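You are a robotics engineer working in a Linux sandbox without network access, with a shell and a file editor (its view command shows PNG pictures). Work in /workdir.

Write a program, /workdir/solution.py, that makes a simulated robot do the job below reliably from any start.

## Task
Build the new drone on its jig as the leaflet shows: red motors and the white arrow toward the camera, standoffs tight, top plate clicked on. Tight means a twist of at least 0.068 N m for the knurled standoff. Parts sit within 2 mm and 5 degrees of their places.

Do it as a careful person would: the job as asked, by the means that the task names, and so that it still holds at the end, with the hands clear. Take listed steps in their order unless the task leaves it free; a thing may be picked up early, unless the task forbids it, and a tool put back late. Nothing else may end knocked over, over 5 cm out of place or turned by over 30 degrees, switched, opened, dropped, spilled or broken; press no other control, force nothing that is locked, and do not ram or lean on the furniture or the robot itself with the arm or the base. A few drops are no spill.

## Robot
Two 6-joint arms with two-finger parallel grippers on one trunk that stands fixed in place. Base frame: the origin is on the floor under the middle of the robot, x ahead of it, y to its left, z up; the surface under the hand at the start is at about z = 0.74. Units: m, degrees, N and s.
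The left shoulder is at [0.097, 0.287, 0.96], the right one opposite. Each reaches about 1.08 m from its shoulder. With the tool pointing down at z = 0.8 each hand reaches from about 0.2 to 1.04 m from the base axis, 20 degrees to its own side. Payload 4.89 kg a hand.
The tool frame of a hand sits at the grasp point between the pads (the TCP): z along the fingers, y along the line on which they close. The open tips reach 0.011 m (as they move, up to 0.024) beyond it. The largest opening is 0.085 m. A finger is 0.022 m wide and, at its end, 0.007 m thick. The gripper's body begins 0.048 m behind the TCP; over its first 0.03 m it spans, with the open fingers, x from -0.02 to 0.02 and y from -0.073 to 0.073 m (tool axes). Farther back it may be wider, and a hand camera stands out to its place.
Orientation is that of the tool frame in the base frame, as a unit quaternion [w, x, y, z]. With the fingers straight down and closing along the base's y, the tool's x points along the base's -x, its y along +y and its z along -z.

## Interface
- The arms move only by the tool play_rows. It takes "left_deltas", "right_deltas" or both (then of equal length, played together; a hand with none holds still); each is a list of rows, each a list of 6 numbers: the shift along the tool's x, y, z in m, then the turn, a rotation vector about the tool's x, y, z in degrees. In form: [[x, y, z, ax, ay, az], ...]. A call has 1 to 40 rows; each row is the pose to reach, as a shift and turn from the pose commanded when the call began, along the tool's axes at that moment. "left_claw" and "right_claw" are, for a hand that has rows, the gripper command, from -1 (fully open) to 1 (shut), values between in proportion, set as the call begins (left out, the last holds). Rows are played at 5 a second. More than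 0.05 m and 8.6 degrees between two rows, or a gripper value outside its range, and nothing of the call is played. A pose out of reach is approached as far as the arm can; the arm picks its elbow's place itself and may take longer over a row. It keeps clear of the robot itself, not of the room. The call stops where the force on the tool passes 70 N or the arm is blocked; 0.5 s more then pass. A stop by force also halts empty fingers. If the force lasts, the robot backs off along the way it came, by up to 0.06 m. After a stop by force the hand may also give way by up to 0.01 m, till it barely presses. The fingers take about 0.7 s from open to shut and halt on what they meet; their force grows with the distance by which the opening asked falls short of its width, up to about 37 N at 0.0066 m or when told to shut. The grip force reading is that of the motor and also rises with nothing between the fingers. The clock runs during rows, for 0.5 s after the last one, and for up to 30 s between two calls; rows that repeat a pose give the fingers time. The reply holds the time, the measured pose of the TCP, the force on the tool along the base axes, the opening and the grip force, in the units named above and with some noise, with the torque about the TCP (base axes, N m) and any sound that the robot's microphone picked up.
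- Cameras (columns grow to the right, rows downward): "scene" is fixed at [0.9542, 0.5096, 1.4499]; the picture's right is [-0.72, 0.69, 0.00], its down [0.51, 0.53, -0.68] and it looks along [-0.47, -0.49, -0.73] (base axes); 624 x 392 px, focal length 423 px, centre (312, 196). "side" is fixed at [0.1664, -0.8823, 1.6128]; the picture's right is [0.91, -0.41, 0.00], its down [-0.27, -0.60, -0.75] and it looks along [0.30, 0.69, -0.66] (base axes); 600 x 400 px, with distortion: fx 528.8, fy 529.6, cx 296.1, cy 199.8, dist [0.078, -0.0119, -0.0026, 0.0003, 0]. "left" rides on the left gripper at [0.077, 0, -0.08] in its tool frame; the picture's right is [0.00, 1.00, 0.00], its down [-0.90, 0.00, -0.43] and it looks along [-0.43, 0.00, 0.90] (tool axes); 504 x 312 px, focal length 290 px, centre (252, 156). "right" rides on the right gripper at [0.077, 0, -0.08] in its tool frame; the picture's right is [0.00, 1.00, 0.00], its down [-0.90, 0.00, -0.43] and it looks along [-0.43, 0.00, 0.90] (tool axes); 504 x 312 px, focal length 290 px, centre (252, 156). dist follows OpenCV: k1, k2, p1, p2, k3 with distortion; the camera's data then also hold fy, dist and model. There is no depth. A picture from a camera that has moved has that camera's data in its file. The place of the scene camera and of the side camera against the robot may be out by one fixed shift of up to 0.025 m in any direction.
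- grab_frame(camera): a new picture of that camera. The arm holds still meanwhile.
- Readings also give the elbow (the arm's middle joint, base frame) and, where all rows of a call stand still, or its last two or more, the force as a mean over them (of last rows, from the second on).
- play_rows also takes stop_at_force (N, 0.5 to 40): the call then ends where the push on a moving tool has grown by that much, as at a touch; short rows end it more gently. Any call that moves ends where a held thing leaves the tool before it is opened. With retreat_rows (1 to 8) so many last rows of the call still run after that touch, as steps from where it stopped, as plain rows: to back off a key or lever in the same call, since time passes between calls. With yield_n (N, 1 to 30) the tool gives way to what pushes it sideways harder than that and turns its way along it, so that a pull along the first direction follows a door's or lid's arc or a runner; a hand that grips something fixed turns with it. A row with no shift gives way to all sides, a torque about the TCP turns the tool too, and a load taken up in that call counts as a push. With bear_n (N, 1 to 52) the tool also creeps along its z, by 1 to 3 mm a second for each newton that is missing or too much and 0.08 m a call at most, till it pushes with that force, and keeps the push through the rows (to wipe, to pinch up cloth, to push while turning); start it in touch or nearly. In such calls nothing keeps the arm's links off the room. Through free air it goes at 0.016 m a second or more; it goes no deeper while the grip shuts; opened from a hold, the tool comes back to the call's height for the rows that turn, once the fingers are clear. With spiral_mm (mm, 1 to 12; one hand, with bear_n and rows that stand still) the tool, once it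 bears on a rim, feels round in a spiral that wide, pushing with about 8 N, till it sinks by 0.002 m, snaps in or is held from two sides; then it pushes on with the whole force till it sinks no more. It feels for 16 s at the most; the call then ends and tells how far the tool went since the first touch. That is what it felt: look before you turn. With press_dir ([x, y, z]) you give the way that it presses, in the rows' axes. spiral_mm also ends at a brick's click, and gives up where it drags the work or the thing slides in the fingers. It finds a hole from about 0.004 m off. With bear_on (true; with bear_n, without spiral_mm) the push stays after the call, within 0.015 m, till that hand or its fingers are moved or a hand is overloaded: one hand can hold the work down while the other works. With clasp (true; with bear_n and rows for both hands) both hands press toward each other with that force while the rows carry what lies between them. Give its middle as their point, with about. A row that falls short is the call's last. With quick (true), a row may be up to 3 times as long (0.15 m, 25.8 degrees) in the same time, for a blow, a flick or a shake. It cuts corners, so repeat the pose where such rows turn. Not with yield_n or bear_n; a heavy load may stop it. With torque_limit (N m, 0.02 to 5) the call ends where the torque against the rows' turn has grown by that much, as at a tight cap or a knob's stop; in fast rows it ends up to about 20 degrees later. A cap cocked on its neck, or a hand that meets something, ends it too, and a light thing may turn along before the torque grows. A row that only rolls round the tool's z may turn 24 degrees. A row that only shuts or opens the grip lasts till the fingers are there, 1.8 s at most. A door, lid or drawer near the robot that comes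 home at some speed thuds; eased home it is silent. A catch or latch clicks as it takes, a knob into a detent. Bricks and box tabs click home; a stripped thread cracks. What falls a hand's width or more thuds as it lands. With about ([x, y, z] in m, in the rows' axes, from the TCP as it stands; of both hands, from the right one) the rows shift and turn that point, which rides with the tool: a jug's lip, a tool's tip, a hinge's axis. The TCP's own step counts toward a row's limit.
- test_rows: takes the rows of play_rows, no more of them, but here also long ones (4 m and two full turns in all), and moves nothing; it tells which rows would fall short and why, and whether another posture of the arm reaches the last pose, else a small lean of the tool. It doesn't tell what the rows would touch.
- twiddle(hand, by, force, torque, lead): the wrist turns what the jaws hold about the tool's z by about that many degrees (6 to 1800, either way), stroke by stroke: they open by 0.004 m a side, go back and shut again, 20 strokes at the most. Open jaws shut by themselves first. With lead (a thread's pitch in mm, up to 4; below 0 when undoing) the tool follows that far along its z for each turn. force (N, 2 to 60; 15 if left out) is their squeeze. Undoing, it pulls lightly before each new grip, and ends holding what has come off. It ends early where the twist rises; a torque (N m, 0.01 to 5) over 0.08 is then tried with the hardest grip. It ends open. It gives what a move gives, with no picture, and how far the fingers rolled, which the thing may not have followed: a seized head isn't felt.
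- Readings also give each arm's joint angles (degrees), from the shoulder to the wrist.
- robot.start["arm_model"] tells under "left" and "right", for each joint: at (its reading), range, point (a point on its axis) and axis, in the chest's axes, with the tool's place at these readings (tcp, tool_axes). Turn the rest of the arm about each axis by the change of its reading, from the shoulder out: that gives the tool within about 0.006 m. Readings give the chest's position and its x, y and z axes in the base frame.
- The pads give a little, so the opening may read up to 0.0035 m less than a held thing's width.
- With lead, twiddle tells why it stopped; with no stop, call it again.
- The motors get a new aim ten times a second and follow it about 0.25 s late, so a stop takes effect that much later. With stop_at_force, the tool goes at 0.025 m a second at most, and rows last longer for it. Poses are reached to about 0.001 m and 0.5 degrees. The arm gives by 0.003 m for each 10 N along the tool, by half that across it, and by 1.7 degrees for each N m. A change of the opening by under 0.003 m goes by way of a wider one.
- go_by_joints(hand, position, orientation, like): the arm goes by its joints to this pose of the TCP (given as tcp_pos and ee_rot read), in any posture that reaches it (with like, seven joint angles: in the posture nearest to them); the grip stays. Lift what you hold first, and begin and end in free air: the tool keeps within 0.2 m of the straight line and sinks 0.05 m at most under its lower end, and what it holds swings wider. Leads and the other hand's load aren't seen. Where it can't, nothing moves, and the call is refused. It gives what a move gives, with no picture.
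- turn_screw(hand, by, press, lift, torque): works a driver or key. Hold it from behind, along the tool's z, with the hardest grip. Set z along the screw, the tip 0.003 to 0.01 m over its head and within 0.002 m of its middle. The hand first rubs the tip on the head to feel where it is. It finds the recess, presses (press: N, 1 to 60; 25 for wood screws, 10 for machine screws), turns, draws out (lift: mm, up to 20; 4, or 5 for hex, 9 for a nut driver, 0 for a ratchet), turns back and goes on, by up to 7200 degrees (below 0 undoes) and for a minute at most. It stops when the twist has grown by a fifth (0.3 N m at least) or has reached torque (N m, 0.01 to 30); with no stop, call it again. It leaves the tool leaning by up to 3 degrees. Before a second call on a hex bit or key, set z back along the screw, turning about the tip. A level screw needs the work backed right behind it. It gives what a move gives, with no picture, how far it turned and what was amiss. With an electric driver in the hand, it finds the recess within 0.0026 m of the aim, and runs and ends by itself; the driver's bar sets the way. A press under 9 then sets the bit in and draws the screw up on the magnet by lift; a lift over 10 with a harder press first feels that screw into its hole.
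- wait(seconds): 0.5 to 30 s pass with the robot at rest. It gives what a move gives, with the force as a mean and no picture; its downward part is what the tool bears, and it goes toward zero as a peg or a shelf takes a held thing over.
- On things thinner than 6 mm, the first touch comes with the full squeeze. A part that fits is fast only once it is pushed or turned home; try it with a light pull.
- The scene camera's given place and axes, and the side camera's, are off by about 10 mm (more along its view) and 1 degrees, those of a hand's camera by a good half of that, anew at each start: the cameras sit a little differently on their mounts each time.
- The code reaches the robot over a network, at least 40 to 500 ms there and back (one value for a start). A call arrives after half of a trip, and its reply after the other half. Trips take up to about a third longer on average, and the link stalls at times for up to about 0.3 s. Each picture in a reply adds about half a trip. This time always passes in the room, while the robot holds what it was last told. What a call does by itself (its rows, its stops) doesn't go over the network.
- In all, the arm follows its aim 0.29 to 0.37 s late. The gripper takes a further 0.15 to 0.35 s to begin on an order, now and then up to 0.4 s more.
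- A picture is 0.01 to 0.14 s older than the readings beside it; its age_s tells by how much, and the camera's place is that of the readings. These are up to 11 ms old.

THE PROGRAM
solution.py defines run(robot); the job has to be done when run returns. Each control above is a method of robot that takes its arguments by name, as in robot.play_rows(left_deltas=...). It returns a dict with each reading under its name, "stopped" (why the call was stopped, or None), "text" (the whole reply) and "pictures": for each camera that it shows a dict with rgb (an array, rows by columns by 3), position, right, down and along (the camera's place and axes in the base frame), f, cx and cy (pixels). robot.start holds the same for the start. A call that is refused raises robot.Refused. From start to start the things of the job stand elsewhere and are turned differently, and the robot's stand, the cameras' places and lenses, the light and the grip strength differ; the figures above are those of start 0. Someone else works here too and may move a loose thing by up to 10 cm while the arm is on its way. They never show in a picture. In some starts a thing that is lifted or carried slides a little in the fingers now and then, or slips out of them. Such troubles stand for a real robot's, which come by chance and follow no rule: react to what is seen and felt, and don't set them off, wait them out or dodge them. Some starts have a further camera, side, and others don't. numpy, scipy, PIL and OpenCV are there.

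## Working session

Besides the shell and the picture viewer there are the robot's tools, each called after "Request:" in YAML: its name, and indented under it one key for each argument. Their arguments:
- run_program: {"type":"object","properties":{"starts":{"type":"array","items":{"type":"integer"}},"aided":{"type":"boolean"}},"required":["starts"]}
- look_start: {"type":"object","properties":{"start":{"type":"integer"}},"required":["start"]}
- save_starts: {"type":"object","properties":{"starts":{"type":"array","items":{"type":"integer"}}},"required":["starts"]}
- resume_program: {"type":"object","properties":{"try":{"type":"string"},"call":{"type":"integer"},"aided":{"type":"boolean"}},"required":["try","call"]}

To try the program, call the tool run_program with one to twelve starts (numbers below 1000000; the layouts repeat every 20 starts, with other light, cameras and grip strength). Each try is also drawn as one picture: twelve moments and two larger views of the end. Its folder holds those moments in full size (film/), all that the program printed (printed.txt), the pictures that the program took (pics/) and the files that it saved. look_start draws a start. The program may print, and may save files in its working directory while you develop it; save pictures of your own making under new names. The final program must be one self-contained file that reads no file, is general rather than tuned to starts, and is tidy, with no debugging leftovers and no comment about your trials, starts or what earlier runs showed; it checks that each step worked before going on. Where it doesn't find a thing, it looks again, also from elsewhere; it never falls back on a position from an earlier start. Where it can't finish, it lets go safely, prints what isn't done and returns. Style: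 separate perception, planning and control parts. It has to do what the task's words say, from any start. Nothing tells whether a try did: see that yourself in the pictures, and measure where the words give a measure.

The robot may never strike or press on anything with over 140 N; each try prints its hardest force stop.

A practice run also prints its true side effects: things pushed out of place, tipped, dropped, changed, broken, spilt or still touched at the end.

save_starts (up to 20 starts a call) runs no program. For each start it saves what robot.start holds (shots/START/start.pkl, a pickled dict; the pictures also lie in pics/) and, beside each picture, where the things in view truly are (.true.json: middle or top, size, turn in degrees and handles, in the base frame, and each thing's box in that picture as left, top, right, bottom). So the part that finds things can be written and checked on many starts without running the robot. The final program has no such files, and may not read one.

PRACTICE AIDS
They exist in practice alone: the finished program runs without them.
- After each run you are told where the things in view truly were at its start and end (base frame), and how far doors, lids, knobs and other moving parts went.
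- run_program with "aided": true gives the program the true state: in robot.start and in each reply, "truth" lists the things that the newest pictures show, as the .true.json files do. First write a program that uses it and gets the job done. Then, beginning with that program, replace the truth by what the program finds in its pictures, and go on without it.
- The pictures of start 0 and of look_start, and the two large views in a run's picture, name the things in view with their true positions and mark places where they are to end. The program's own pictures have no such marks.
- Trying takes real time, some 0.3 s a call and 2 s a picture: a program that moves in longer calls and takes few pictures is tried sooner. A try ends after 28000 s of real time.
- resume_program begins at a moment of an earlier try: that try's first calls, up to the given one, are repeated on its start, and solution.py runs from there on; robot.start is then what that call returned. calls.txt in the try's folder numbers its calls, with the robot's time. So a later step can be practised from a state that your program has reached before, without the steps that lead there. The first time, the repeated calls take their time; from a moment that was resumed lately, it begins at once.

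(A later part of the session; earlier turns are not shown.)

```bash
cd /workdir; cat src/c_plan.py
```

```text
def hand_things(tool, opening):
    return [Thing(finger_shape(round(opening)), tool), Thing(WRIST, tool)]


def clears(tool, opening, table):
    fingers, wrist = hand_things(tool, opening)
    return lowest([fingers]) > table + 0.3 and lowest([wrist]) > table + 10


# The fingers open by SPREAD more than a part's width. A part let go at less of a tilt than TOPPLING settles upright.
SPREAD, TOPPLING = 9.0, 85.0


class Grip:
    """A way to hold a shape: where the finger tips are on it, the tool's yaw, pitch and spin, and the width there.

    The fingers come down at the first of the openings, and let go at the second.
    """

    def __init__(self, tips, yaw, width, pitch=0.0, cost=0.0, release=SPREAD, spin=0.0):
        self.pose = frame(tips, yaw, pitch) @ DOWN @ frame((0, 0, -tip_reach(width)), spin)
        self.width, self.cost, self.openings = width, cost, (width + SPREAD, width + release)

    def changed(self, change, cost):
        """The same grip with the finger tips moved and turned in the tool's frame."""
        grip, tips = copy.copy(self), frame(UP * tip_reach(self.width))
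        grip.pose, grip.cost = self.pose @ tips @ change @ inverse(tips), self.cost + cost
        return grip


def variants(grips, slide):
    """The grips, and for cramped places the same with the fingers slid aside or leaning."""
    return grips + [grip.changed(change, cost) for grip in grips for side in (-1, 1)
                    for change, cost in ((frame((side * slide, 0, 0)), 2), (frame(-UP * 3.5, pitch=side * 20), 3))]


def slanted_grip(yaw, slant):
    """Takes a lying standoff with the corner of the pads, so that the hand can also stand it up."""
    corner = np.array([3.7, 0, 4 + 22 * np.sin(np.radians(slant))])
    return Grip(corner - apply(frame(pitch=-slant), (11, 0, 0)), yaw, 9.9, slant if yaw else -slant)


# The grips with which a part is built in. They leave its holes in sight of the camera.
HALVES, QUARTERS, DIAGONALS = (0, 180), (0, 90, 180, 270), (45, 135, 225, 315)
ARM_GRIPS = [Grip((MOTOR - 5, 0, 8), 0, 27.6), Grip((MOTOR - 5, 0, 12), 0, 27.6, cost=0.5)]
GRIPS = {BOTTOM: [Grip((-56.5, 0, 9.5), 180, 21.8)],
         RED_ARM: ARM_GRIPS,
         BLUE_ARM: ARM_GRIPS,
         CLAMP_PLATE: [Grip((0, 0, 7.5), yaw, 31.1, release=4) for yaw in DIAGONALS],
         STANDOFF: [Grip((0, 0, 14.5), yaw, 9.9) for yaw in range(0, 360, 20)],
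         CONTROLLER: [Grip((0, 0, 2.5), yaw, 28) for yaw in QUARTERS],
         TOP: [Grip((0, 0, 11), yaw, 24) for yaw in HALVES]}


class Way:
    """A way to set a shape down elsewhere: grips, and the pose over the table in which they let it go."""

    def __init__(self, shape, grips, pitch=0.0, roll=0.0, yaw=0.0):
        tipped = frame(pitch=pitch, roll=roll) @ frame(yaw=yaw)
        self.shape, self.rest = shape, raised(tipped, -lowest([Thing(shape, tipped)]))
        self.grips = [grip for grip in grips if clears(self.rest @ grip.pose, grip.openings[1], 0)]


def tipping(shape, yaws, tips, width, pitch, lean, spin=0.0):
    """Ways to take a plate by its rim and let it go on its far edge, leaning so much; from there it settles by itself."""
    return [Way(shape, [Grip(apply(frame(yaw=yaw), tips), yaw, width, pitch, spin=spin)], -lean, yaw=-yaw) for yaw in yaws]


def overturned(shape, yaws, holds):
    """The way to shift a plate as it lies upside down."""
    return Way(shape, variants([Grip((x, 0, z), yaw, width, 180) for x, z, width in holds for yaw in yaws], 12), roll=180)


ARMS, SIDES = (RED_ARM, BLUE_ARM), (-1, 1)

# Ways to shift a part that stands upright.
SHIFTING = [Way(BOTTOM, variants(GRIPS[BOTTOM] + [Grip((-56.5, 0, 9.5), 0, 21.8, cost=1)], 8)
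                + [Grip((0, 0, 8), yaw, 63.6, cost=2) for yaw in DIAGONALS] + [Grip((58.2, 0.6, 8), yaw, 15.2, cost=3) for yaw in HALVES]),
            Way(CLAMP_PLATE, variants(GRIPS[CLAMP_PLATE], 6)),
            Way(STANDOFF, variants(GRIPS[STANDOFF], 7)),
            Way(CONTROLLER, variants(GRIPS[CONTROLLER], 12)),
            Way(TOP, variants(GRIPS[TOP] + [Grip((0, 0, 11), yaw, 30, cost=1) for yaw in (90, 270)], 10))]
SHIFTING += [Way(arm, variants([Grip((MOTOR, 0, 11), yaw, 27.6) for yaw in range(0, 360, 30)], 6)
                 + [Grip((x, 0, 0.8), yaw, 13, cost=cost) for x, cost in ((83, 6), (55, 8)) for yaw in HALVES]) for arm in ARMS]

# Ways to stand up a part that lies on its side or its back. The controller gets from its back to its edge first.
RAISING = ([Way(STANDOFF, [slanted_grip(0, 40), slanted_grip(180, 57)], pitch=7)]
           + [Way(arm, [Grip((MOTOR, side * y, 18), side * yaw, 27.6, pitch, cost)
                        for y, yaw, pitch, cost in ((-3, 90, 58, 0), (-3, -90, -58, 0), (-5, 90, 76, 1))], roll=28 * side)
              for arm in ARMS for side in SIDES]
           + tipping(BOTTOM, [0], (57, 0, 1.3), 36.2, 128, 52, 180) + tipping(BOTTOM, [180], (57, 0, 1.3), 26.2, 128, 52, 180)
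           + tipping(CLAMP_PLATE, QUARTERS, (12, 0, 1.3), 56, 128, 80, 180) + tipping(TOP, HALVES, (12, 0, 8.1), 55.8, 128, 74, 180)
           + tipping(CONTROLLER, QUARTERS, (0, 0, 6), 28, 55, 25) + tipping(CONTROLLER, QUARTERS, (-4, 0, 1), 28, 131, 96, 180))

# Ways to shift a part as it lies, to a place where it can be stood up.
LYING = [Way(STANDOFF, [Grip((2.7, 0, z), 0, 9.9, -90, abs(z - 12) / 8, spin=spin) for z in (12, 6, 18, 0, 24) for spin in HALVES]
             + [Grip((2.7, y, 11.8), 0, 23.6, -90, 2 + abs(y) / 8, spin=spin) for y in (0, 7, -7) for spin in (90, -90)], pitch=90),
         overturned(BOTTOM, HALVES, [(0, 6, 56.2), (48, 6, 36.2), (-48, 6, 26.2)]), overturned(TOP, HALVES, [(0, 12, 55.8)]),
         overturned(CLAMP_PLATE, QUARTERS, [(0, 6, 56)]), overturned(CONTROLLER, QUARTERS, [(0, 6, 28)])]
LYING += [Way(arm, variants([Grip((x, side * -7, z), side * 90, width, 90, cost, spin=spin) for spin in (90, -90)
                             for x, z, width, cost in ((MOTOR, 19.4, 38.9, 1), (77, 3.1, 6.3, 2), (50, 2.2, 4.4, 4))], 7)
              + [Grip((MOTOR, side * y, z), side * 90, 27.6, pitch, cost, spin=spin) for spin in HALVES
                 for y, z, pitch, cost in ((-5, 18, 90, 0), (-2, 22, 112, 2), (3.5, 25.5, 135, 3))], pitch=-4, roll=90 * side)
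          for arm in ARMS for side in SIDES]


class Step:
    """A step of the leaflet.

    The part goes to a place given in the frame of the plate that carries it, turned by any multiple
    of period. key is the point of it that has to be aimed, and entry the height from which
    that point can meet something. Under the push it has to come to rest between low and high over the place.
    """

    def __init__(self, shape, base, place, period, entry, push, key=(0, 0, 0), low=-3.0, high=1.5):
        self.shape, self.base, self.place, self.period = shape, base, place, period
        self.entry, self.push, self.key, self.low, self.high = entry, push, np.array(key, float), low, high

    def goals(self, scene):
        base = next((thing.pose for thing in scene.built if thing.shape is self.base), scene.jig)
        quarters = round(wrap(yaw_of(scene.jig) - yaw_of(base)) / 90)
        origin = level(base, scene.table) @ frame(yaw=90 * quarters)
        return [origin @ self.place @ frame(yaw=yaw) for yaw in range(0, 360, self.period)]

    def error(self, scene, pose):
        """How far a part at this pose is from its place: sideways and upward at its key point, and by what angle."""
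        goal = min(self.goals(scene), key=lambda goal: gap(goal, pose)[1])
        miss = apply(pose, self.key) - apply(goal, self.key)
        return np.hypot(*miss[:2]), miss[2], tilt_of(pose) if self.shape is STANDOFF else gap(goal, pose)[1]


STEPS = ([Step(BOTTOM, JIG, frame((0, 0, 24)), 360, 8, 4, high=2.5)]
         + [Step(shape, BOTTOM, frame((0, 0, 27), yaw), 360, 15, 3, key=(STUD_HOLE, 0, 0), high=2.5)
            for shape, yaw in ((RED_ARM, 135), (RED_ARM, -135), (BLUE_ARM, 45), (BLUE_ARM, -45))]
         + [Step(CLAMP_PLATE, BOTTOM, frame((0, 0, 31)), 90, 11, 5)]
         + [Step(STANDOFF, BOTTOM, frame((sx * STUD, sy * STUD, 33.5)), 20, 10, 5, low=1.4, high=4.2) for sx, sy in CORNERS]
         + [Step(CONTROLLER, CLAMP_PLATE, frame((0, 0, 35.5)), 360, 12, 5), Step(TOP, BOTTOM, frame((0, 0, 51.5)), 180, 8, 6)])


def room(tool, opening, things, table):
    """How near the hand comes to the things on its way down to this pose. The wrist needs more than the fingers."""
    if not clears(tool, opening, table):
        return -1.0
    return min(min(clearance([fingers], things), clearance([wrist], things) - 8)
               for back in (0, 20, 45) for fingers, wrist in [hand_things(tool @ frame((0, 0, -back)), opening)])


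def reaches(arm, tool, scene, margin=8):
    """Whether the arm gets to the pose with its joints clear of the table and the things."""
    joints = arm.solve(tool, margin)
    if joints is None:
        return False
    points = arm.forward(joints)[1][2:5]
    return points[:, 2].min() > scene.table + 110 and all(thing.distance(points).min() > 90 for thing in scene.fixed)


Move = collections.namedtuple("Move", "hand thing grip goal")


def best_move(scene, hands, things, grips, goals, ignore=()):
    """The best way to take one of the things to one of the goals (or just to grip it, with a goal of None), or None."""
    known = {}

    def once(function, pose, *key):
        key = (np.round(pose, 1).tobytes(), *key)
        if key not in known:
            known[key] = function()
        return known[key]

    def tools(move):
        return [pose @ move.grip.pose for pose in (move.thing.pose, move.goal) if pose is not None]

    def effort(move):
        yaws = [yaw_of(DOWN)] + [yaw_of(tool) for tool in tools(move)]
        across = abs(move.thing.middle[1] - move.hand.arm.points[0, 1])
        return move.grip.cost + np.abs(wrap(np.diff(yaws))) @ (1 / 120, 1 / 200)[:len(yaws) - 1] + across / 300 + move.thing.trouble[move.grip]

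    def space(move):
        others = scene.things(move.thing, *ignore)
        for tool in tools(move):
            if tilt_of(tool) < 90 or not once(lambda: all(reaches(move.hand.arm, raised(tool, z), scene) for z in (0, 50)), tool, move.hand):
                return -1.0
        return min(once(lambda: room(tool, opening, others, scene.table), tool, move.thing)
                   for tool, opening in zip(tools(move), move.grip.openings))

    best, best_space = None, 1.0
    moves = [move for move in map(Move._make, itertools.product(hands, things, grips, goals)) if move.thing.trouble[move.grip] < 3]
    for move in sorted(moves, key=effort):
        if space(move) > best_space + 0.5:
            best, best_space = move, space(move)
            if best_space > 6:
                break
    return best


def free_places(scene, thing, rest):
    """Poses on the mat in which a thing, resting like this, has plenty of space round it; the handiest first."""
    origin, cell = apply(scene.jig, (-400, -500, 0))[:2], 4.0

    def cells(points):
        return np.clip((points[..., :2] - origin) / cell, 0, 249).astype(int)

    vacant = np.ones((250, 250), np.uint8)
    for other in scene.things(thing):
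        vacant[tuple(cells(apply(other.pose, other.shape.skin)).T)] = 0
    field = cv2.distanceTransform(cv2.erode(vacant, np.ones((3, 3))), cv2.DIST_L2, 5) * cell
    spots = apply(scene.jig, [(x, y, 0) for x in range(-200, 101, 15) for y in range(-270, 271, 15)])
    found = []
    for yaw in range(0, 360, 30):
        pose = frame(yaw=yaw) @ rest
        pose = shifted(pose, -apply(pose, thing.shape.middle) * (1, 1, 0))
        outline = apply(pose, thing.shape.skin[::5])
        space = field[tuple(cells(spots[:, None] + outline).T)].min(0)
        inside = (np.abs(apply(inverse(scene.jig), spots[:, None] + outline)[..., :2] + (45, 0)) < (185, 295)).all((1, 2))
        way = np.linalg.norm(spots - thing.middle, axis=1) / 25 + abs(wrap(yaw - yaw_of(thing.pose))) / 60
        cost = np.where(inside & (space > 10), way - np.minimum(space, 36), np.inf)
        for _ in range(4):
            if np.isfinite(cost.min()):
                found.append((cost.min(), shifted(pose, spots[cost.argmin()])))
                cost[np.linalg.norm(spots - spots[cost.argmin()], axis=1) < 50] = np.inf
    return [pose for _, pose in sorted(found, key=lambda entry: entry[0])]


def ways_to_shift(thing, may_raise):
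    ways = (SHIFTING + RAISING) * may_raise + LYING if lies(thing) else SHIFTING
    return [way for way in ways if way.shape is thing.shape]


def plan_shift(scene, hands, thing, goals, may_raise):
    """A move that puts the thing on a free place from which it can go on to one of the goals, or None.

    A thing that lies is stood up if it may and can be; else it is laid where that is easy.
    """
    for way in ways_to_shift(thing, may_raise):
        first = best_move(scene, hands, [thing], way.grips, [None])
        for place in free_places(scene, thing, way.rest) if first else ():
            move = best_move(scene, [first.hand], [thing], [first.grip], [place])
            if tilt_of(place) > TOPPLING:
                grips = [grip for way in RAISING if way.shape is thing.shape for grip in way.grips]
                onward = [(pose, grips, [None]) for pose in [place] + [other_way_round(place)] * (thing.shape is STANDOFF)]
            else:
                onward = [(level(place, scene.table), GRIPS[thing.shape], goals)]
            if move and all(best_move(scene, hands, [Thing(thing.shape, pose)], *more, [thing]) for pose, *more in onward):
                return move
    return None


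def in_the_way(scene, hands, things, goals):
    """The loose things that keep the hands from taking one of the things to a goal."""
    move = best_move(scene, hands, things, GRIPS[things[0].shape], goals, scene.loose)
    tools = [pose @ move.grip.pose for pose in (move.thing.pose, move.goal)] if move else []
    return [other for other in scene.loose
            if any(other is not move.thing and room(tool, move.grip.width + SPREAD, [other], scene.table) < 3 for tool in tools)]


def other_way_round(pose):
    """A standoff's pose with its ends changed."""
    return pose @ frame((0, 0, 2 * STANDOFF.middle[2]), roll=180)


def plan_route(arm, start, goal, opening, load, scene):
    """Waypoints from start to goal, as low as is safe, or None. load is what the hand holds, if anything."""
    def at(pose, z):
        return raised(pose, max(0.0, z - pose[2, 3]))

    def spare(pose):
        moving = hand_things(pose, opening) + ([Thing(load.shape, pose @ load.pose)] if load else [])
        return min(clearance(moving, things), lowest(moving) - scene.table - 36)

    things, hub, base = scene.things(), apply(scene.jig, (-80, 0, 0)), min(start[2, 3], goal[2, 3])
    for by_hub, z in itertools.product((False, True), base + np.array([0, 15, 30, 50, 80, 120, 180])):
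        turning = [at(shifted(pose, np.r_[hub[:2] - pose[:2, 3], 0]), z) for pose in (start, goal)] if by_hub else []
        waypoints = [at(start, z)] + turning + [at(goal, z)]
        if all(arm.solve(pose, -1) is not None for pose in waypoints):
            needed = min(12, spare(waypoints[0]) - 1, spare(waypoints[-1]) - 1)
            if needed > 6 and all(spare(pose) > needed for pose in arm.path(waypoints, 15)):
                return waypoints + [goal]
    return None
```

```bash
cd /workdir; cat src/a_geometry.py src/a_shapes.py
```

```text
"""Builds the drone on its jig, in the order that the leaflet shows.

The file has five parts: geometry and the shapes of the things, perception, planning,
control, and the job itself. Lengths are in millimetres and angles in degrees throughout;
only the Hand class and the pictures convert from and to the robot's metres.
"""
import collections
import copy
import functools
import itertools

import cv2
import numpy as np
from scipy.spatial.transform import Rotation

# ======================================================================================
# Geometry
# ======================================================================================
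UP = np.array([0.0, 0.0, 1.0])


def unit(v):
    return v / np.maximum(np.linalg.norm(v, axis=-1, keepdims=True), 1e-9)


def dot(a, b):
    return (a * b).sum(-1)


def wrap(angle):
    return (angle + 180.0) % 360.0 - 180.0


def frame(place=(0, 0, 0), yaw=0.0, pitch=0.0, roll=0.0):
    pose = np.eye(4)
    pose[:3, :3] = Rotation.from_euler("ZYX", [yaw, pitch, roll], degrees=True).as_matrix()
    pose[:3, 3] = place
    return pose


def screw(shift, turn):
    """The pose with this shift and this rotation vector."""
    pose = frame(shift)
    pose[:3, :3] = Rotation.from_rotvec(turn, degrees=True).as_matrix()
    return pose


def inverse(pose):
    return np.linalg.inv(pose)


def apply(pose, points):
    return np.asarray(points, float) @ pose[:3, :3].T + pose[:3, 3]


def shifted(pose, shift):
    return frame(shift) @ pose


def raised(pose, height):
    return shifted(pose, UP * height)


def turn_of(pose):
    return Rotation.from_matrix(pose[:3, :3]).as_rotvec(degrees=True)


def yaw_of(pose):
    return np.degrees(np.arctan2(pose[1, 0], pose[0, 0]))


def tilt_of(pose):
    return np.degrees(np.arccos(np.clip(pose[2, 2], -1, 1)))


def level(pose, z=None):
    return frame((*pose[:2, 3], pose[2, 3] if z is None else z), yaw_of(pose))


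def gap(a, b):
    """Distance and angle between two poses."""
    step = inverse(a) @ b
    return np.linalg.norm(step[:3, 3]), np.linalg.norm(turn_of(step))


def turned_about(pose, point, turn):
    """The pose turned by a rotation vector (base axes) about a point."""
    return frame(point) @ screw((0, 0, 0), turn) @ frame(-np.asarray(point, float)) @ pose


class Block:
    """An upright prism with rounded corners, of which all shapes are made.

    edges names the edges that pictures show well: t the top rim, b the bottom rim, v the
    upright ones, c creases too (not only outlines). tone is the colour of its top.
    """

    def __init__(self, x, y, length, width, z0, z1, r=0.0, yaw=0.0, bevel=0.0, edges="tbv", tone=None):
        self.pose = frame((x, y, 0), yaw)
        self.half = np.array([length, width]) / 2
        self.z0, self.z1, self.r, self.bevel, self.edges, self.tone = z0, z1, r, bevel, edges, tone

    def local(self, points):
        return (points - self.pose[:3, 3]) @ self.pose[:3, :3]

    def flat_distance(self, xy):
        q = np.abs(xy) - (self.half - self.r)
        return np.linalg.norm(np.maximum(q, 0), axis=-1) + np.minimum(q.max(-1), 0) - self.r

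    def distance(self, points):
        p = self.local(points)
        flat = self.flat_distance(p[..., :2])
        high = np.maximum(self.z0 - p[..., 2], p[..., 2] - self.z1)
        return np.hypot(np.maximum(flat, 0), np.maximum(high, 0)) + np.minimum(np.maximum(flat, high), 0)

    def hides(self, points, eye, margin):
        """Which of the lines from the points to the eye pass within the margin of the block."""
        p, ray = self.local(points), self.local(eye) - self.local(points)
        ray = np.where(np.abs(ray) < 1e-6, 1e-6, ray)
        a = (np.r_[-self.half, self.z0] - margin - p) / ray
        b = (np.r_[self.half, self.z1] + margin - p) / ray
        enter, leave = np.maximum(np.minimum(a, b).max(1), 0), np.minimum(np.maximum(a, b).min(1), 1)
        hit = enter < leave
        if self.r > 0 and hit.any():
            along = enter[hit, None] + (leave - enter)[hit, None] * np.linspace(0, 1, 7)
            passing = p[hit, None, :2] + along[..., None] * ray[hit, None, :2]
            hit[hit] = self.flat_distance(passing).min(1) < margin
        return hit

    def outline(self, spacing):
        """Points on the outline at z = 0 and its outward normals there."""
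        points, normals = [], []
        core = self.half - self.r
        for side in range(4):
            out = np.array([np.cos(side * np.pi / 2), np.sin(side * np.pi / 2), 0])
            along = np.cross(UP, out)
            depth, reach = core[side % 2], core[1 - side % 2]
            for share in spread(2 * reach, spacing):
                points.append(out * (depth + self.r) + along * reach * (2 * share - 1))
                normals.append(out)
            for share in spread(self.r * np.pi / 2, min(spacing, self.r) if self.r > 0.9 else spacing):
                normals.append(out * np.cos(share * np.pi / 2) + along * np.sin(share * np.pi / 2))
                points.append(out * depth + along * reach + normals[-1] * self.r)
        return apply(self.pose, points), np.array(normals) @ self.pose[:3, :3].T

    def skin(self, spacing):
        """Points all over the surface."""
        xs, ys, zs = (np.linspace(low, high, int((high - low) / spacing) + 2)
                      for low, high in zip([*-self.half, self.z0], [*self.half, self.z1]))
        grid = np.array(list(itertools.product(xs, ys)))
        core = np.clip(grid, self.r - self.half, self.half - self.r)
        rim = (self.flat_distance(grid) > -1e-6)[:, None]
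        grid = np.where(rim & (self.r > 0), core + unit(grid - core) * self.r, grid)
        layers = [np.c_[layer, np.full(len(layer), z)] for z in zs for layer in [grid if z in (zs[0], zs[-1]) else grid[rim[:, 0]]]]
        return apply(self.pose, np.vstack(layers))

    def edge_samples(self, spacing):
        """Rows of: core point, the two faces' normals, radius, crease flag, way to the twin rim."""
        points, normals = self.outline(spacing)
        crease, thick = "c" in self.edges, self.z1 - self.z0
        rows = []
        for p, n in zip(points, normals):
            if "t" in self.edges:
                rows.append([*(p - n * self.bevel + UP * (self.z1 - self.bevel)), *UP, *n, self.bevel, crease, -thick])
            if "b" in self.edges:
                rows.append([*(p + UP * self.z0), *-UP, *n, 0, False, thick])
        if "v" in self.edges:
            for (sx, sy), share in itertools.product(CORNERS, spread(thick - self.bevel, spacing)):
                core = apply(self.pose, [*((self.half - self.r) * (sx, sy)), self.z0 + share * (thick - self.bevel)])
                rows.append([*core, *self.pose[:3, 0] * sx, *self.pose[:3, 1] * sy, self.r, crease and self.r < 1, 0])
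        return np.array(rows, float).reshape(-1, 12)


CORNERS = [(1, 1), (-1, 1), (-1, -1), (1, -1)]


def spread(length, spacing):
    count = int(round(length / spacing + 0.013))
    return (np.arange(count) + 0.5) / max(count, 1)


def disc(x, y, diameter, z0, z1, **looks):
    return Block(x, y, diameter, diameter, z0, z1, r=diameter / 2, **looks)


def ring(x, y, diameter, z):
    """A round hole or mark in a level face."""
    angles = np.linspace(0, 2 * np.pi, int(np.clip(diameter * 3.3, 10, 20)), endpoint=False)
    out = np.c_[np.cos(angles), np.sin(angles), 0 * angles]
    return mark_rows(np.array([x, y, z]) + out * diameter / 2, out)


def painted(corners, z, spacing=1.0):
    """A polygon drawn on a level face."""
    corners = np.c_[corners, np.full(len(corners), z)]
    points, normals = [], []
    for a, b in zip(corners, np.roll(corners, -1, 0)):
        for share in spread(np.linalg.norm(b - a), spacing):
            points.append(a + (b - a) * share)
            normals.append(unit(np.cross(b - a, UP)))
    return mark_rows(np.array(points), np.array(normals))


def mark_rows(points, normals):
    return np.array([[*p, *UP, *n, 0, 2, 0] for p, n in zip(points, normals)], float)


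def underneath(mark):
    """The same mark on the underside."""
    return mark * (1, 1, 0, 1, 1, -1, 1, 1, 1, 1, 1, 1)


class Shape:
    """A rigid thing: blocks, and the holes and marks on them."""

    def __init__(self, name, blocks, marks=(), spacing=1.5, skin_spacing=4):
        self.name, self.blocks = name, blocks
        rows, owners = [], []
        for number, block in enumerate(blocks):
            own = block.edge_samples(spacing)
            on_edge = own[:, :3] + unit(own[:, 3:6] + own[:, 6:9]) * own[:, 9:10] + own[:, 6:9] * 0.7
            for other in blocks:
                if other is not block and len(own):
                    keep = other.distance(on_edge + own[:, 3:6] * -0.2) > 0.1
                    own, on_edge = own[keep], on_edge[keep]
            rows.append(own)
            owners += [number] * len(own)
        for number, mark in enumerate(marks):
            rows.append(mark)
            owners += [len(blocks) + number] * len(mark)
        self.rows, self.owner = np.vstack(rows), np.array(owners)
        self.skin = np.vstack([block.skin(skin_spacing) for block in blocks])
        low, high = self.skin.min(0), self.skin.max(0)
        self.middle, self.radius = (low + high) / 2, np.linalg.norm(high - low) / 2
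        self.bounds = Block(*self.middle[:2], *(high - low)[:2] + 1, low[2], high[2])

    def distance(self, points):
        return np.min([block.distance(points) for block in self.blocks], axis=0)

    def hides(self, points, eye, margin):
        hidden = self.bounds.hides(points, eye, margin)
        if hidden.any():
            hidden[hidden] = np.any([block.hides(points[hidden], eye, margin) for block in self.blocks], axis=0)
        return hidden

    def hides_own(self, points, owners, eye):
        hidden = np.zeros(len(points), bool)
        for number, block in enumerate(self.blocks):
            hidden |= block.hides(points, eye, -0.05) & (owners != number)
        return hidden

    def edges_from(self, eye, every=1):
        """The edge samples as seen from an eye, or from each of several: points, tangents, outward normals, shown or not."""
        core, face_a, face_b, radius, kind = (self.rows[::every, s] for s in (np.s_[:3], np.s_[3:6], np.s_[6:9], np.s_[9:10], np.s_[10:11]))
        points = core
        for _ in range(2 if every == 1 else 1):
            sight = unit(eye - points)
            a, b = dot(face_a, sight)[..., None], dot(face_b, sight)[..., None]
            outline = (a > 0) != (b > 0)
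            out = unit(np.where(outline, face_a * np.abs(b) + face_b * np.abs(a), face_a + face_b))
            points = core + out * radius
        shown = np.where(kind == 2, a > 0.3, outline | ((kind == 1) & (a > 0) & (b > 0)))
        return points, np.cross(face_a, face_b), np.where(outline & (kind != 2), out, face_b), shown[..., 0]


class Thing:
    """A shape at a pose in the base frame. trouble counts, for each grip, how often it failed on this thing."""

    def __init__(self, shape, pose):
        self.shape, self.pose = shape, pose
        self.trouble = collections.Counter()

    @property
    def middle(self):
        return apply(self.pose, self.shape.middle)

    def distance(self, points):
        return self.shape.distance(apply(inverse(self.pose), points))

    def hides(self, points, view, margin=0.0):
        back = inverse(self.pose)
        return self.shape.hides(apply(back, points), apply(back, view.camera[:3, 3]), margin)


def distance_between(one, two):
    """The least distance between two things; only roughly where it is more than 25."""
    far = np.linalg.norm(one.middle - two.middle) - one.shape.radius - two.shape.radius
    least = max(far, 25)
    for a, b in ((one, two), (two, one)) if far < 25 else ():
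        points = apply(inverse(b.pose) @ a.pose, a.shape.skin)
        points = points[b.shape.bounds.distance(points) < least]
        if len(points):
            least = min(least, b.shape.distance(points).min())
    return least


def clearance(moving, things):
    return min(distance_between(a, b) for a in moving for b in things)


def lowest(things):
    return min(apply(thing.pose, thing.shape.skin)[:, 2].min() for thing in things)


def support_height(point, things, table):
    """The height of the level surface under a point."""
    tops = [thing.pose[2, 3] + block.z1 for thing in things for block in thing.shape.blocks
            if block.flat_distance(block.local(apply(inverse(thing.pose), point))[:2]) < 0]
    return max(tops, default=table)


# ======================================================================================
# Shapes. A part's z = 0 is its underside. The jig's x points from the camera to the tail.
# ======================================================================================
TABLE, REACH, LEAFLET_WIDTH = 740.0, 1100.0, 420.0
STUD, POST, MOTOR, STUD_HOLE = 21.1, 10.0, 112.6, 29.9
BOARD_TOP, SEAT, PLATE, BAR, CLAMP = 7.9, 23.4, 2.6, 4.4, 2.6


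def jig_shape():
    blocks = [Block(0, 0, 207.3, 207.3, 0.2, BOARD_TOP, edges="tbvc"),
              Block(0, 0, 31.4, 31.4, BOARD_TOP, SEAT, edges="tbvc")]
    wall = dict(r=0.5, bevel=2.7, edges="t")
    for end, width in ((-1, 39.7), (1, 48.8)):
        blocks += [Block(end * 67.4, 0, 22.2, width, BOARD_TOP, SEAT, edges="tbvc"),
                   Block(end * 76.2, 0, 4.6, width, SEAT, 30.3, **wall)]
        blocks += [Block(end * 68.6, side * (width - 4.6) / 2, 19.8, 4.6, SEAT, 30.3, **wall) for side in (-1, 1)]
    for yaw in (45, 135, -135, -45):
        turn = frame(yaw=yaw)
        blocks.append(Block(*apply(turn, (110.1, 0, 0))[:2], 19.6, 41.3, BOARD_TOP, SEAT + PLATE, yaw=yaw, edges="tbvc"))
        blocks += [Block(*apply(turn, (111.8, side * 18.3, 0))[:2], 13.8, 4.6, SEAT + PLATE, 31.7, yaw=yaw, **wall) for side in (-1, 1)]
    return Shape("jig", blocks, [ring(sx * 20, sy * 96, 6.8, 8.1) for sx, sy in CORNERS], spacing=3)


def bottom_shape():
    blocks = [Block(0, 0, 56.2, 56.2, 0, PLATE, r=4.5), Block(-36.2, 0, 72.4, 26.2, 0, PLATE, r=2.5),
              Block(36.2, 0, 72.4, 36.2, 0, PLATE, r=2.5), Block(-56.5, 0, 17.2, 21.4, PLATE, 24.2, r=1.4, bevel=1.4),
              Block(58.2, 0.6, 8.2, 15.2, PLATE, 18, r=1.5), Block(-69, 0, 8, 13, 7, 20, edges="")]
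    blocks += [disc(sx * STUD, sy * STUD, 3.9, PLATE, 17.6, bevel=0.8, edges="tv") for sx, sy in CORNERS]
    blocks += [disc(sx * POST, sy * POST, 2.7, PLATE, 5.5, edges="") for sx, sy in CORNERS]
    return Shape("bottom plate", blocks)


def arm_shape(name):
    blocks = [Block(60.5, 0, 104.4, 13, 0, BAR, r=1.8), disc(MOTOR, 0, 28.7, 0, BAR),
              disc(MOTOR, 0, 27.6, BAR, 25, bevel=2.4, edges="tv"), disc(MOTOR, 0, 4.9, 25, 38.9, bevel=0.5, edges="tv"),
              Block(74.3, 0, 11.2, 13, BAR, 6.3, edges="t")]
    return Shape(name, blocks, [ring(13.9, 0, 3.0, BAR), ring(STUD_HOLE, 0, 4.6, BAR)])


def clamp_shape():
    blocks = [Block(0, 0, 56, 56, 0, CLAMP, r=4.3, edges="tc")]
    blocks += [disc(sx * POST, sy * POST, 5.3, CLAMP, 4.9) for sx, sy in CORNERS]
    blocks += [disc(sx * POST, sy * POST, 3.0, 4.9, 14.8, bevel=0.6, edges="tv") for sx, sy in CORNERS]
    holes, rim = [ring(sx * STUD, sy * STUD, 4.85, CLAMP) for sx, sy in CORNERS], mark_rows(*blocks[0].outline(1.5))
    return Shape("clamp plate", blocks, holes + [underneath(mark) for mark in holes + [rim]])


def controller_shape():
    blocks = [Block(0, 0, 27.7, 27.7, 9.4, 10.9, r=2.1, edges="tc"), Block(0, 0, 27.7, 27.7, 0, 1.6, r=2.1, edges="b"),
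              Block(0, 0, 26, 26, 1.6, 9.4, edges="")]
    arrow = [(-12.2, 0), (-1.7, -7.4), (-1.7, -2.65), (10.3, -2.65), (10.3, 2.65), (-1.7, 2.65), (-1.7, 7.4)]
    holes = [ring(sx * POST, sy * POST, 3.8, 10.9) for sx, sy in CORNERS]
    return Shape("flight controller", blocks, [painted(arrow, 10.9)] + holes + [underneath(hole) for hole in holes])


def top_shape():
    blocks = [Block(0, 0, 55.8, 55.8, 7.2, 9, r=5.2), Block(0, 0, 86, 29.9, 7.2, 9, r=3.5),
              Block(0, 0, 28.8, 23.2, 9, 23, r=1.4, bevel=1.4)]
    blocks += [disc(sx * STUD, sy * STUD, 14, 0.4, 7.2, edges="bv") for sx, sy in CORNERS]
    return Shape("top plate", blocks)


def tip_reach(width):
    """How far the finger tips reach beyond the TCP at this opening."""
    return np.sqrt(57.5 ** 2 - (width / 2 - 5.7) ** 2) - 33


@functools.cache
def finger_shape(width):
    tip, blocks = tip_reach(width), []
    for side in (-1, 1):
        blocks += [Block(0, side * (width / 2 + 3.75), 22, 7.5, tip - 38, tip, edges=""),
                   Block(0, side * (width / 2 + 10), 17, 7, tip - 38, tip - 5, edges=""),
                   Block(0, side * (width / 2 + 14), 39, 34, tip - 60, tip - 37, edges="")]
    return Shape("fingers", blocks)


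NOMINAL_MOUNT = frame((77, 0, -80), pitch=-25.5) @ frame(yaw=90)
JIG, BOTTOM, CLAMP_PLATE, CONTROLLER, TOP = jig_shape(), bottom_shape(), clamp_shape(), controller_shape(), top_shape()
RED_ARM, BLUE_ARM = arm_shape("red motor arm"), arm_shape("blue motor arm")
STANDOFF = Shape("standoff", [disc(0, 0, 9.8, 0, 23.6, bevel=1.4)], spacing=1.0)
CAMERA_BOX = Shape("camera box", [Block(0, 0, 47.6, 47.6, 0, 20, edges="tbvc")], spacing=3)

# The holders that belong to the jig, in its frame.
HOLDERS = [Shape("rack", [Block(-175, 60, 27.5, 143.5, 0, 5.7, edges="tbvc")]
                 + [disc(-175, y, 3.5, 5.7, 14, edges="tv") for y in (6, 42, 78, 114)], spacing=3),
           Shape("stand", [Block(-110, 245, 123.8, 47.6, 0, 3, edges="tbvc")]
                 + [Block(x, 245, 11.6, 47.6, 3, 11.8, edges="tvc") for x in (-160, -60)], spacing=3),
           Shape("block", [Block(-160, -245, 31.4, 31.4, 0, 11.8, edges="tbvc")], spacing=3)]

# The gripper's body with its camera, and the wrist, in the tool's frame.
WRIST = Shape("wrist", [Block(0, 0, 40, 146, -78, -48, edges=""), disc(0, 0, 90, -200, -78, edges=""), disc(0, 0, 124, -330, -200, edges=""),
                        Block(-30, 0, 64, 60, -150, -58, edges=""), Block(69, 0, 74, 66, -115, -62, edges="")], skin_spacing=14)
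```

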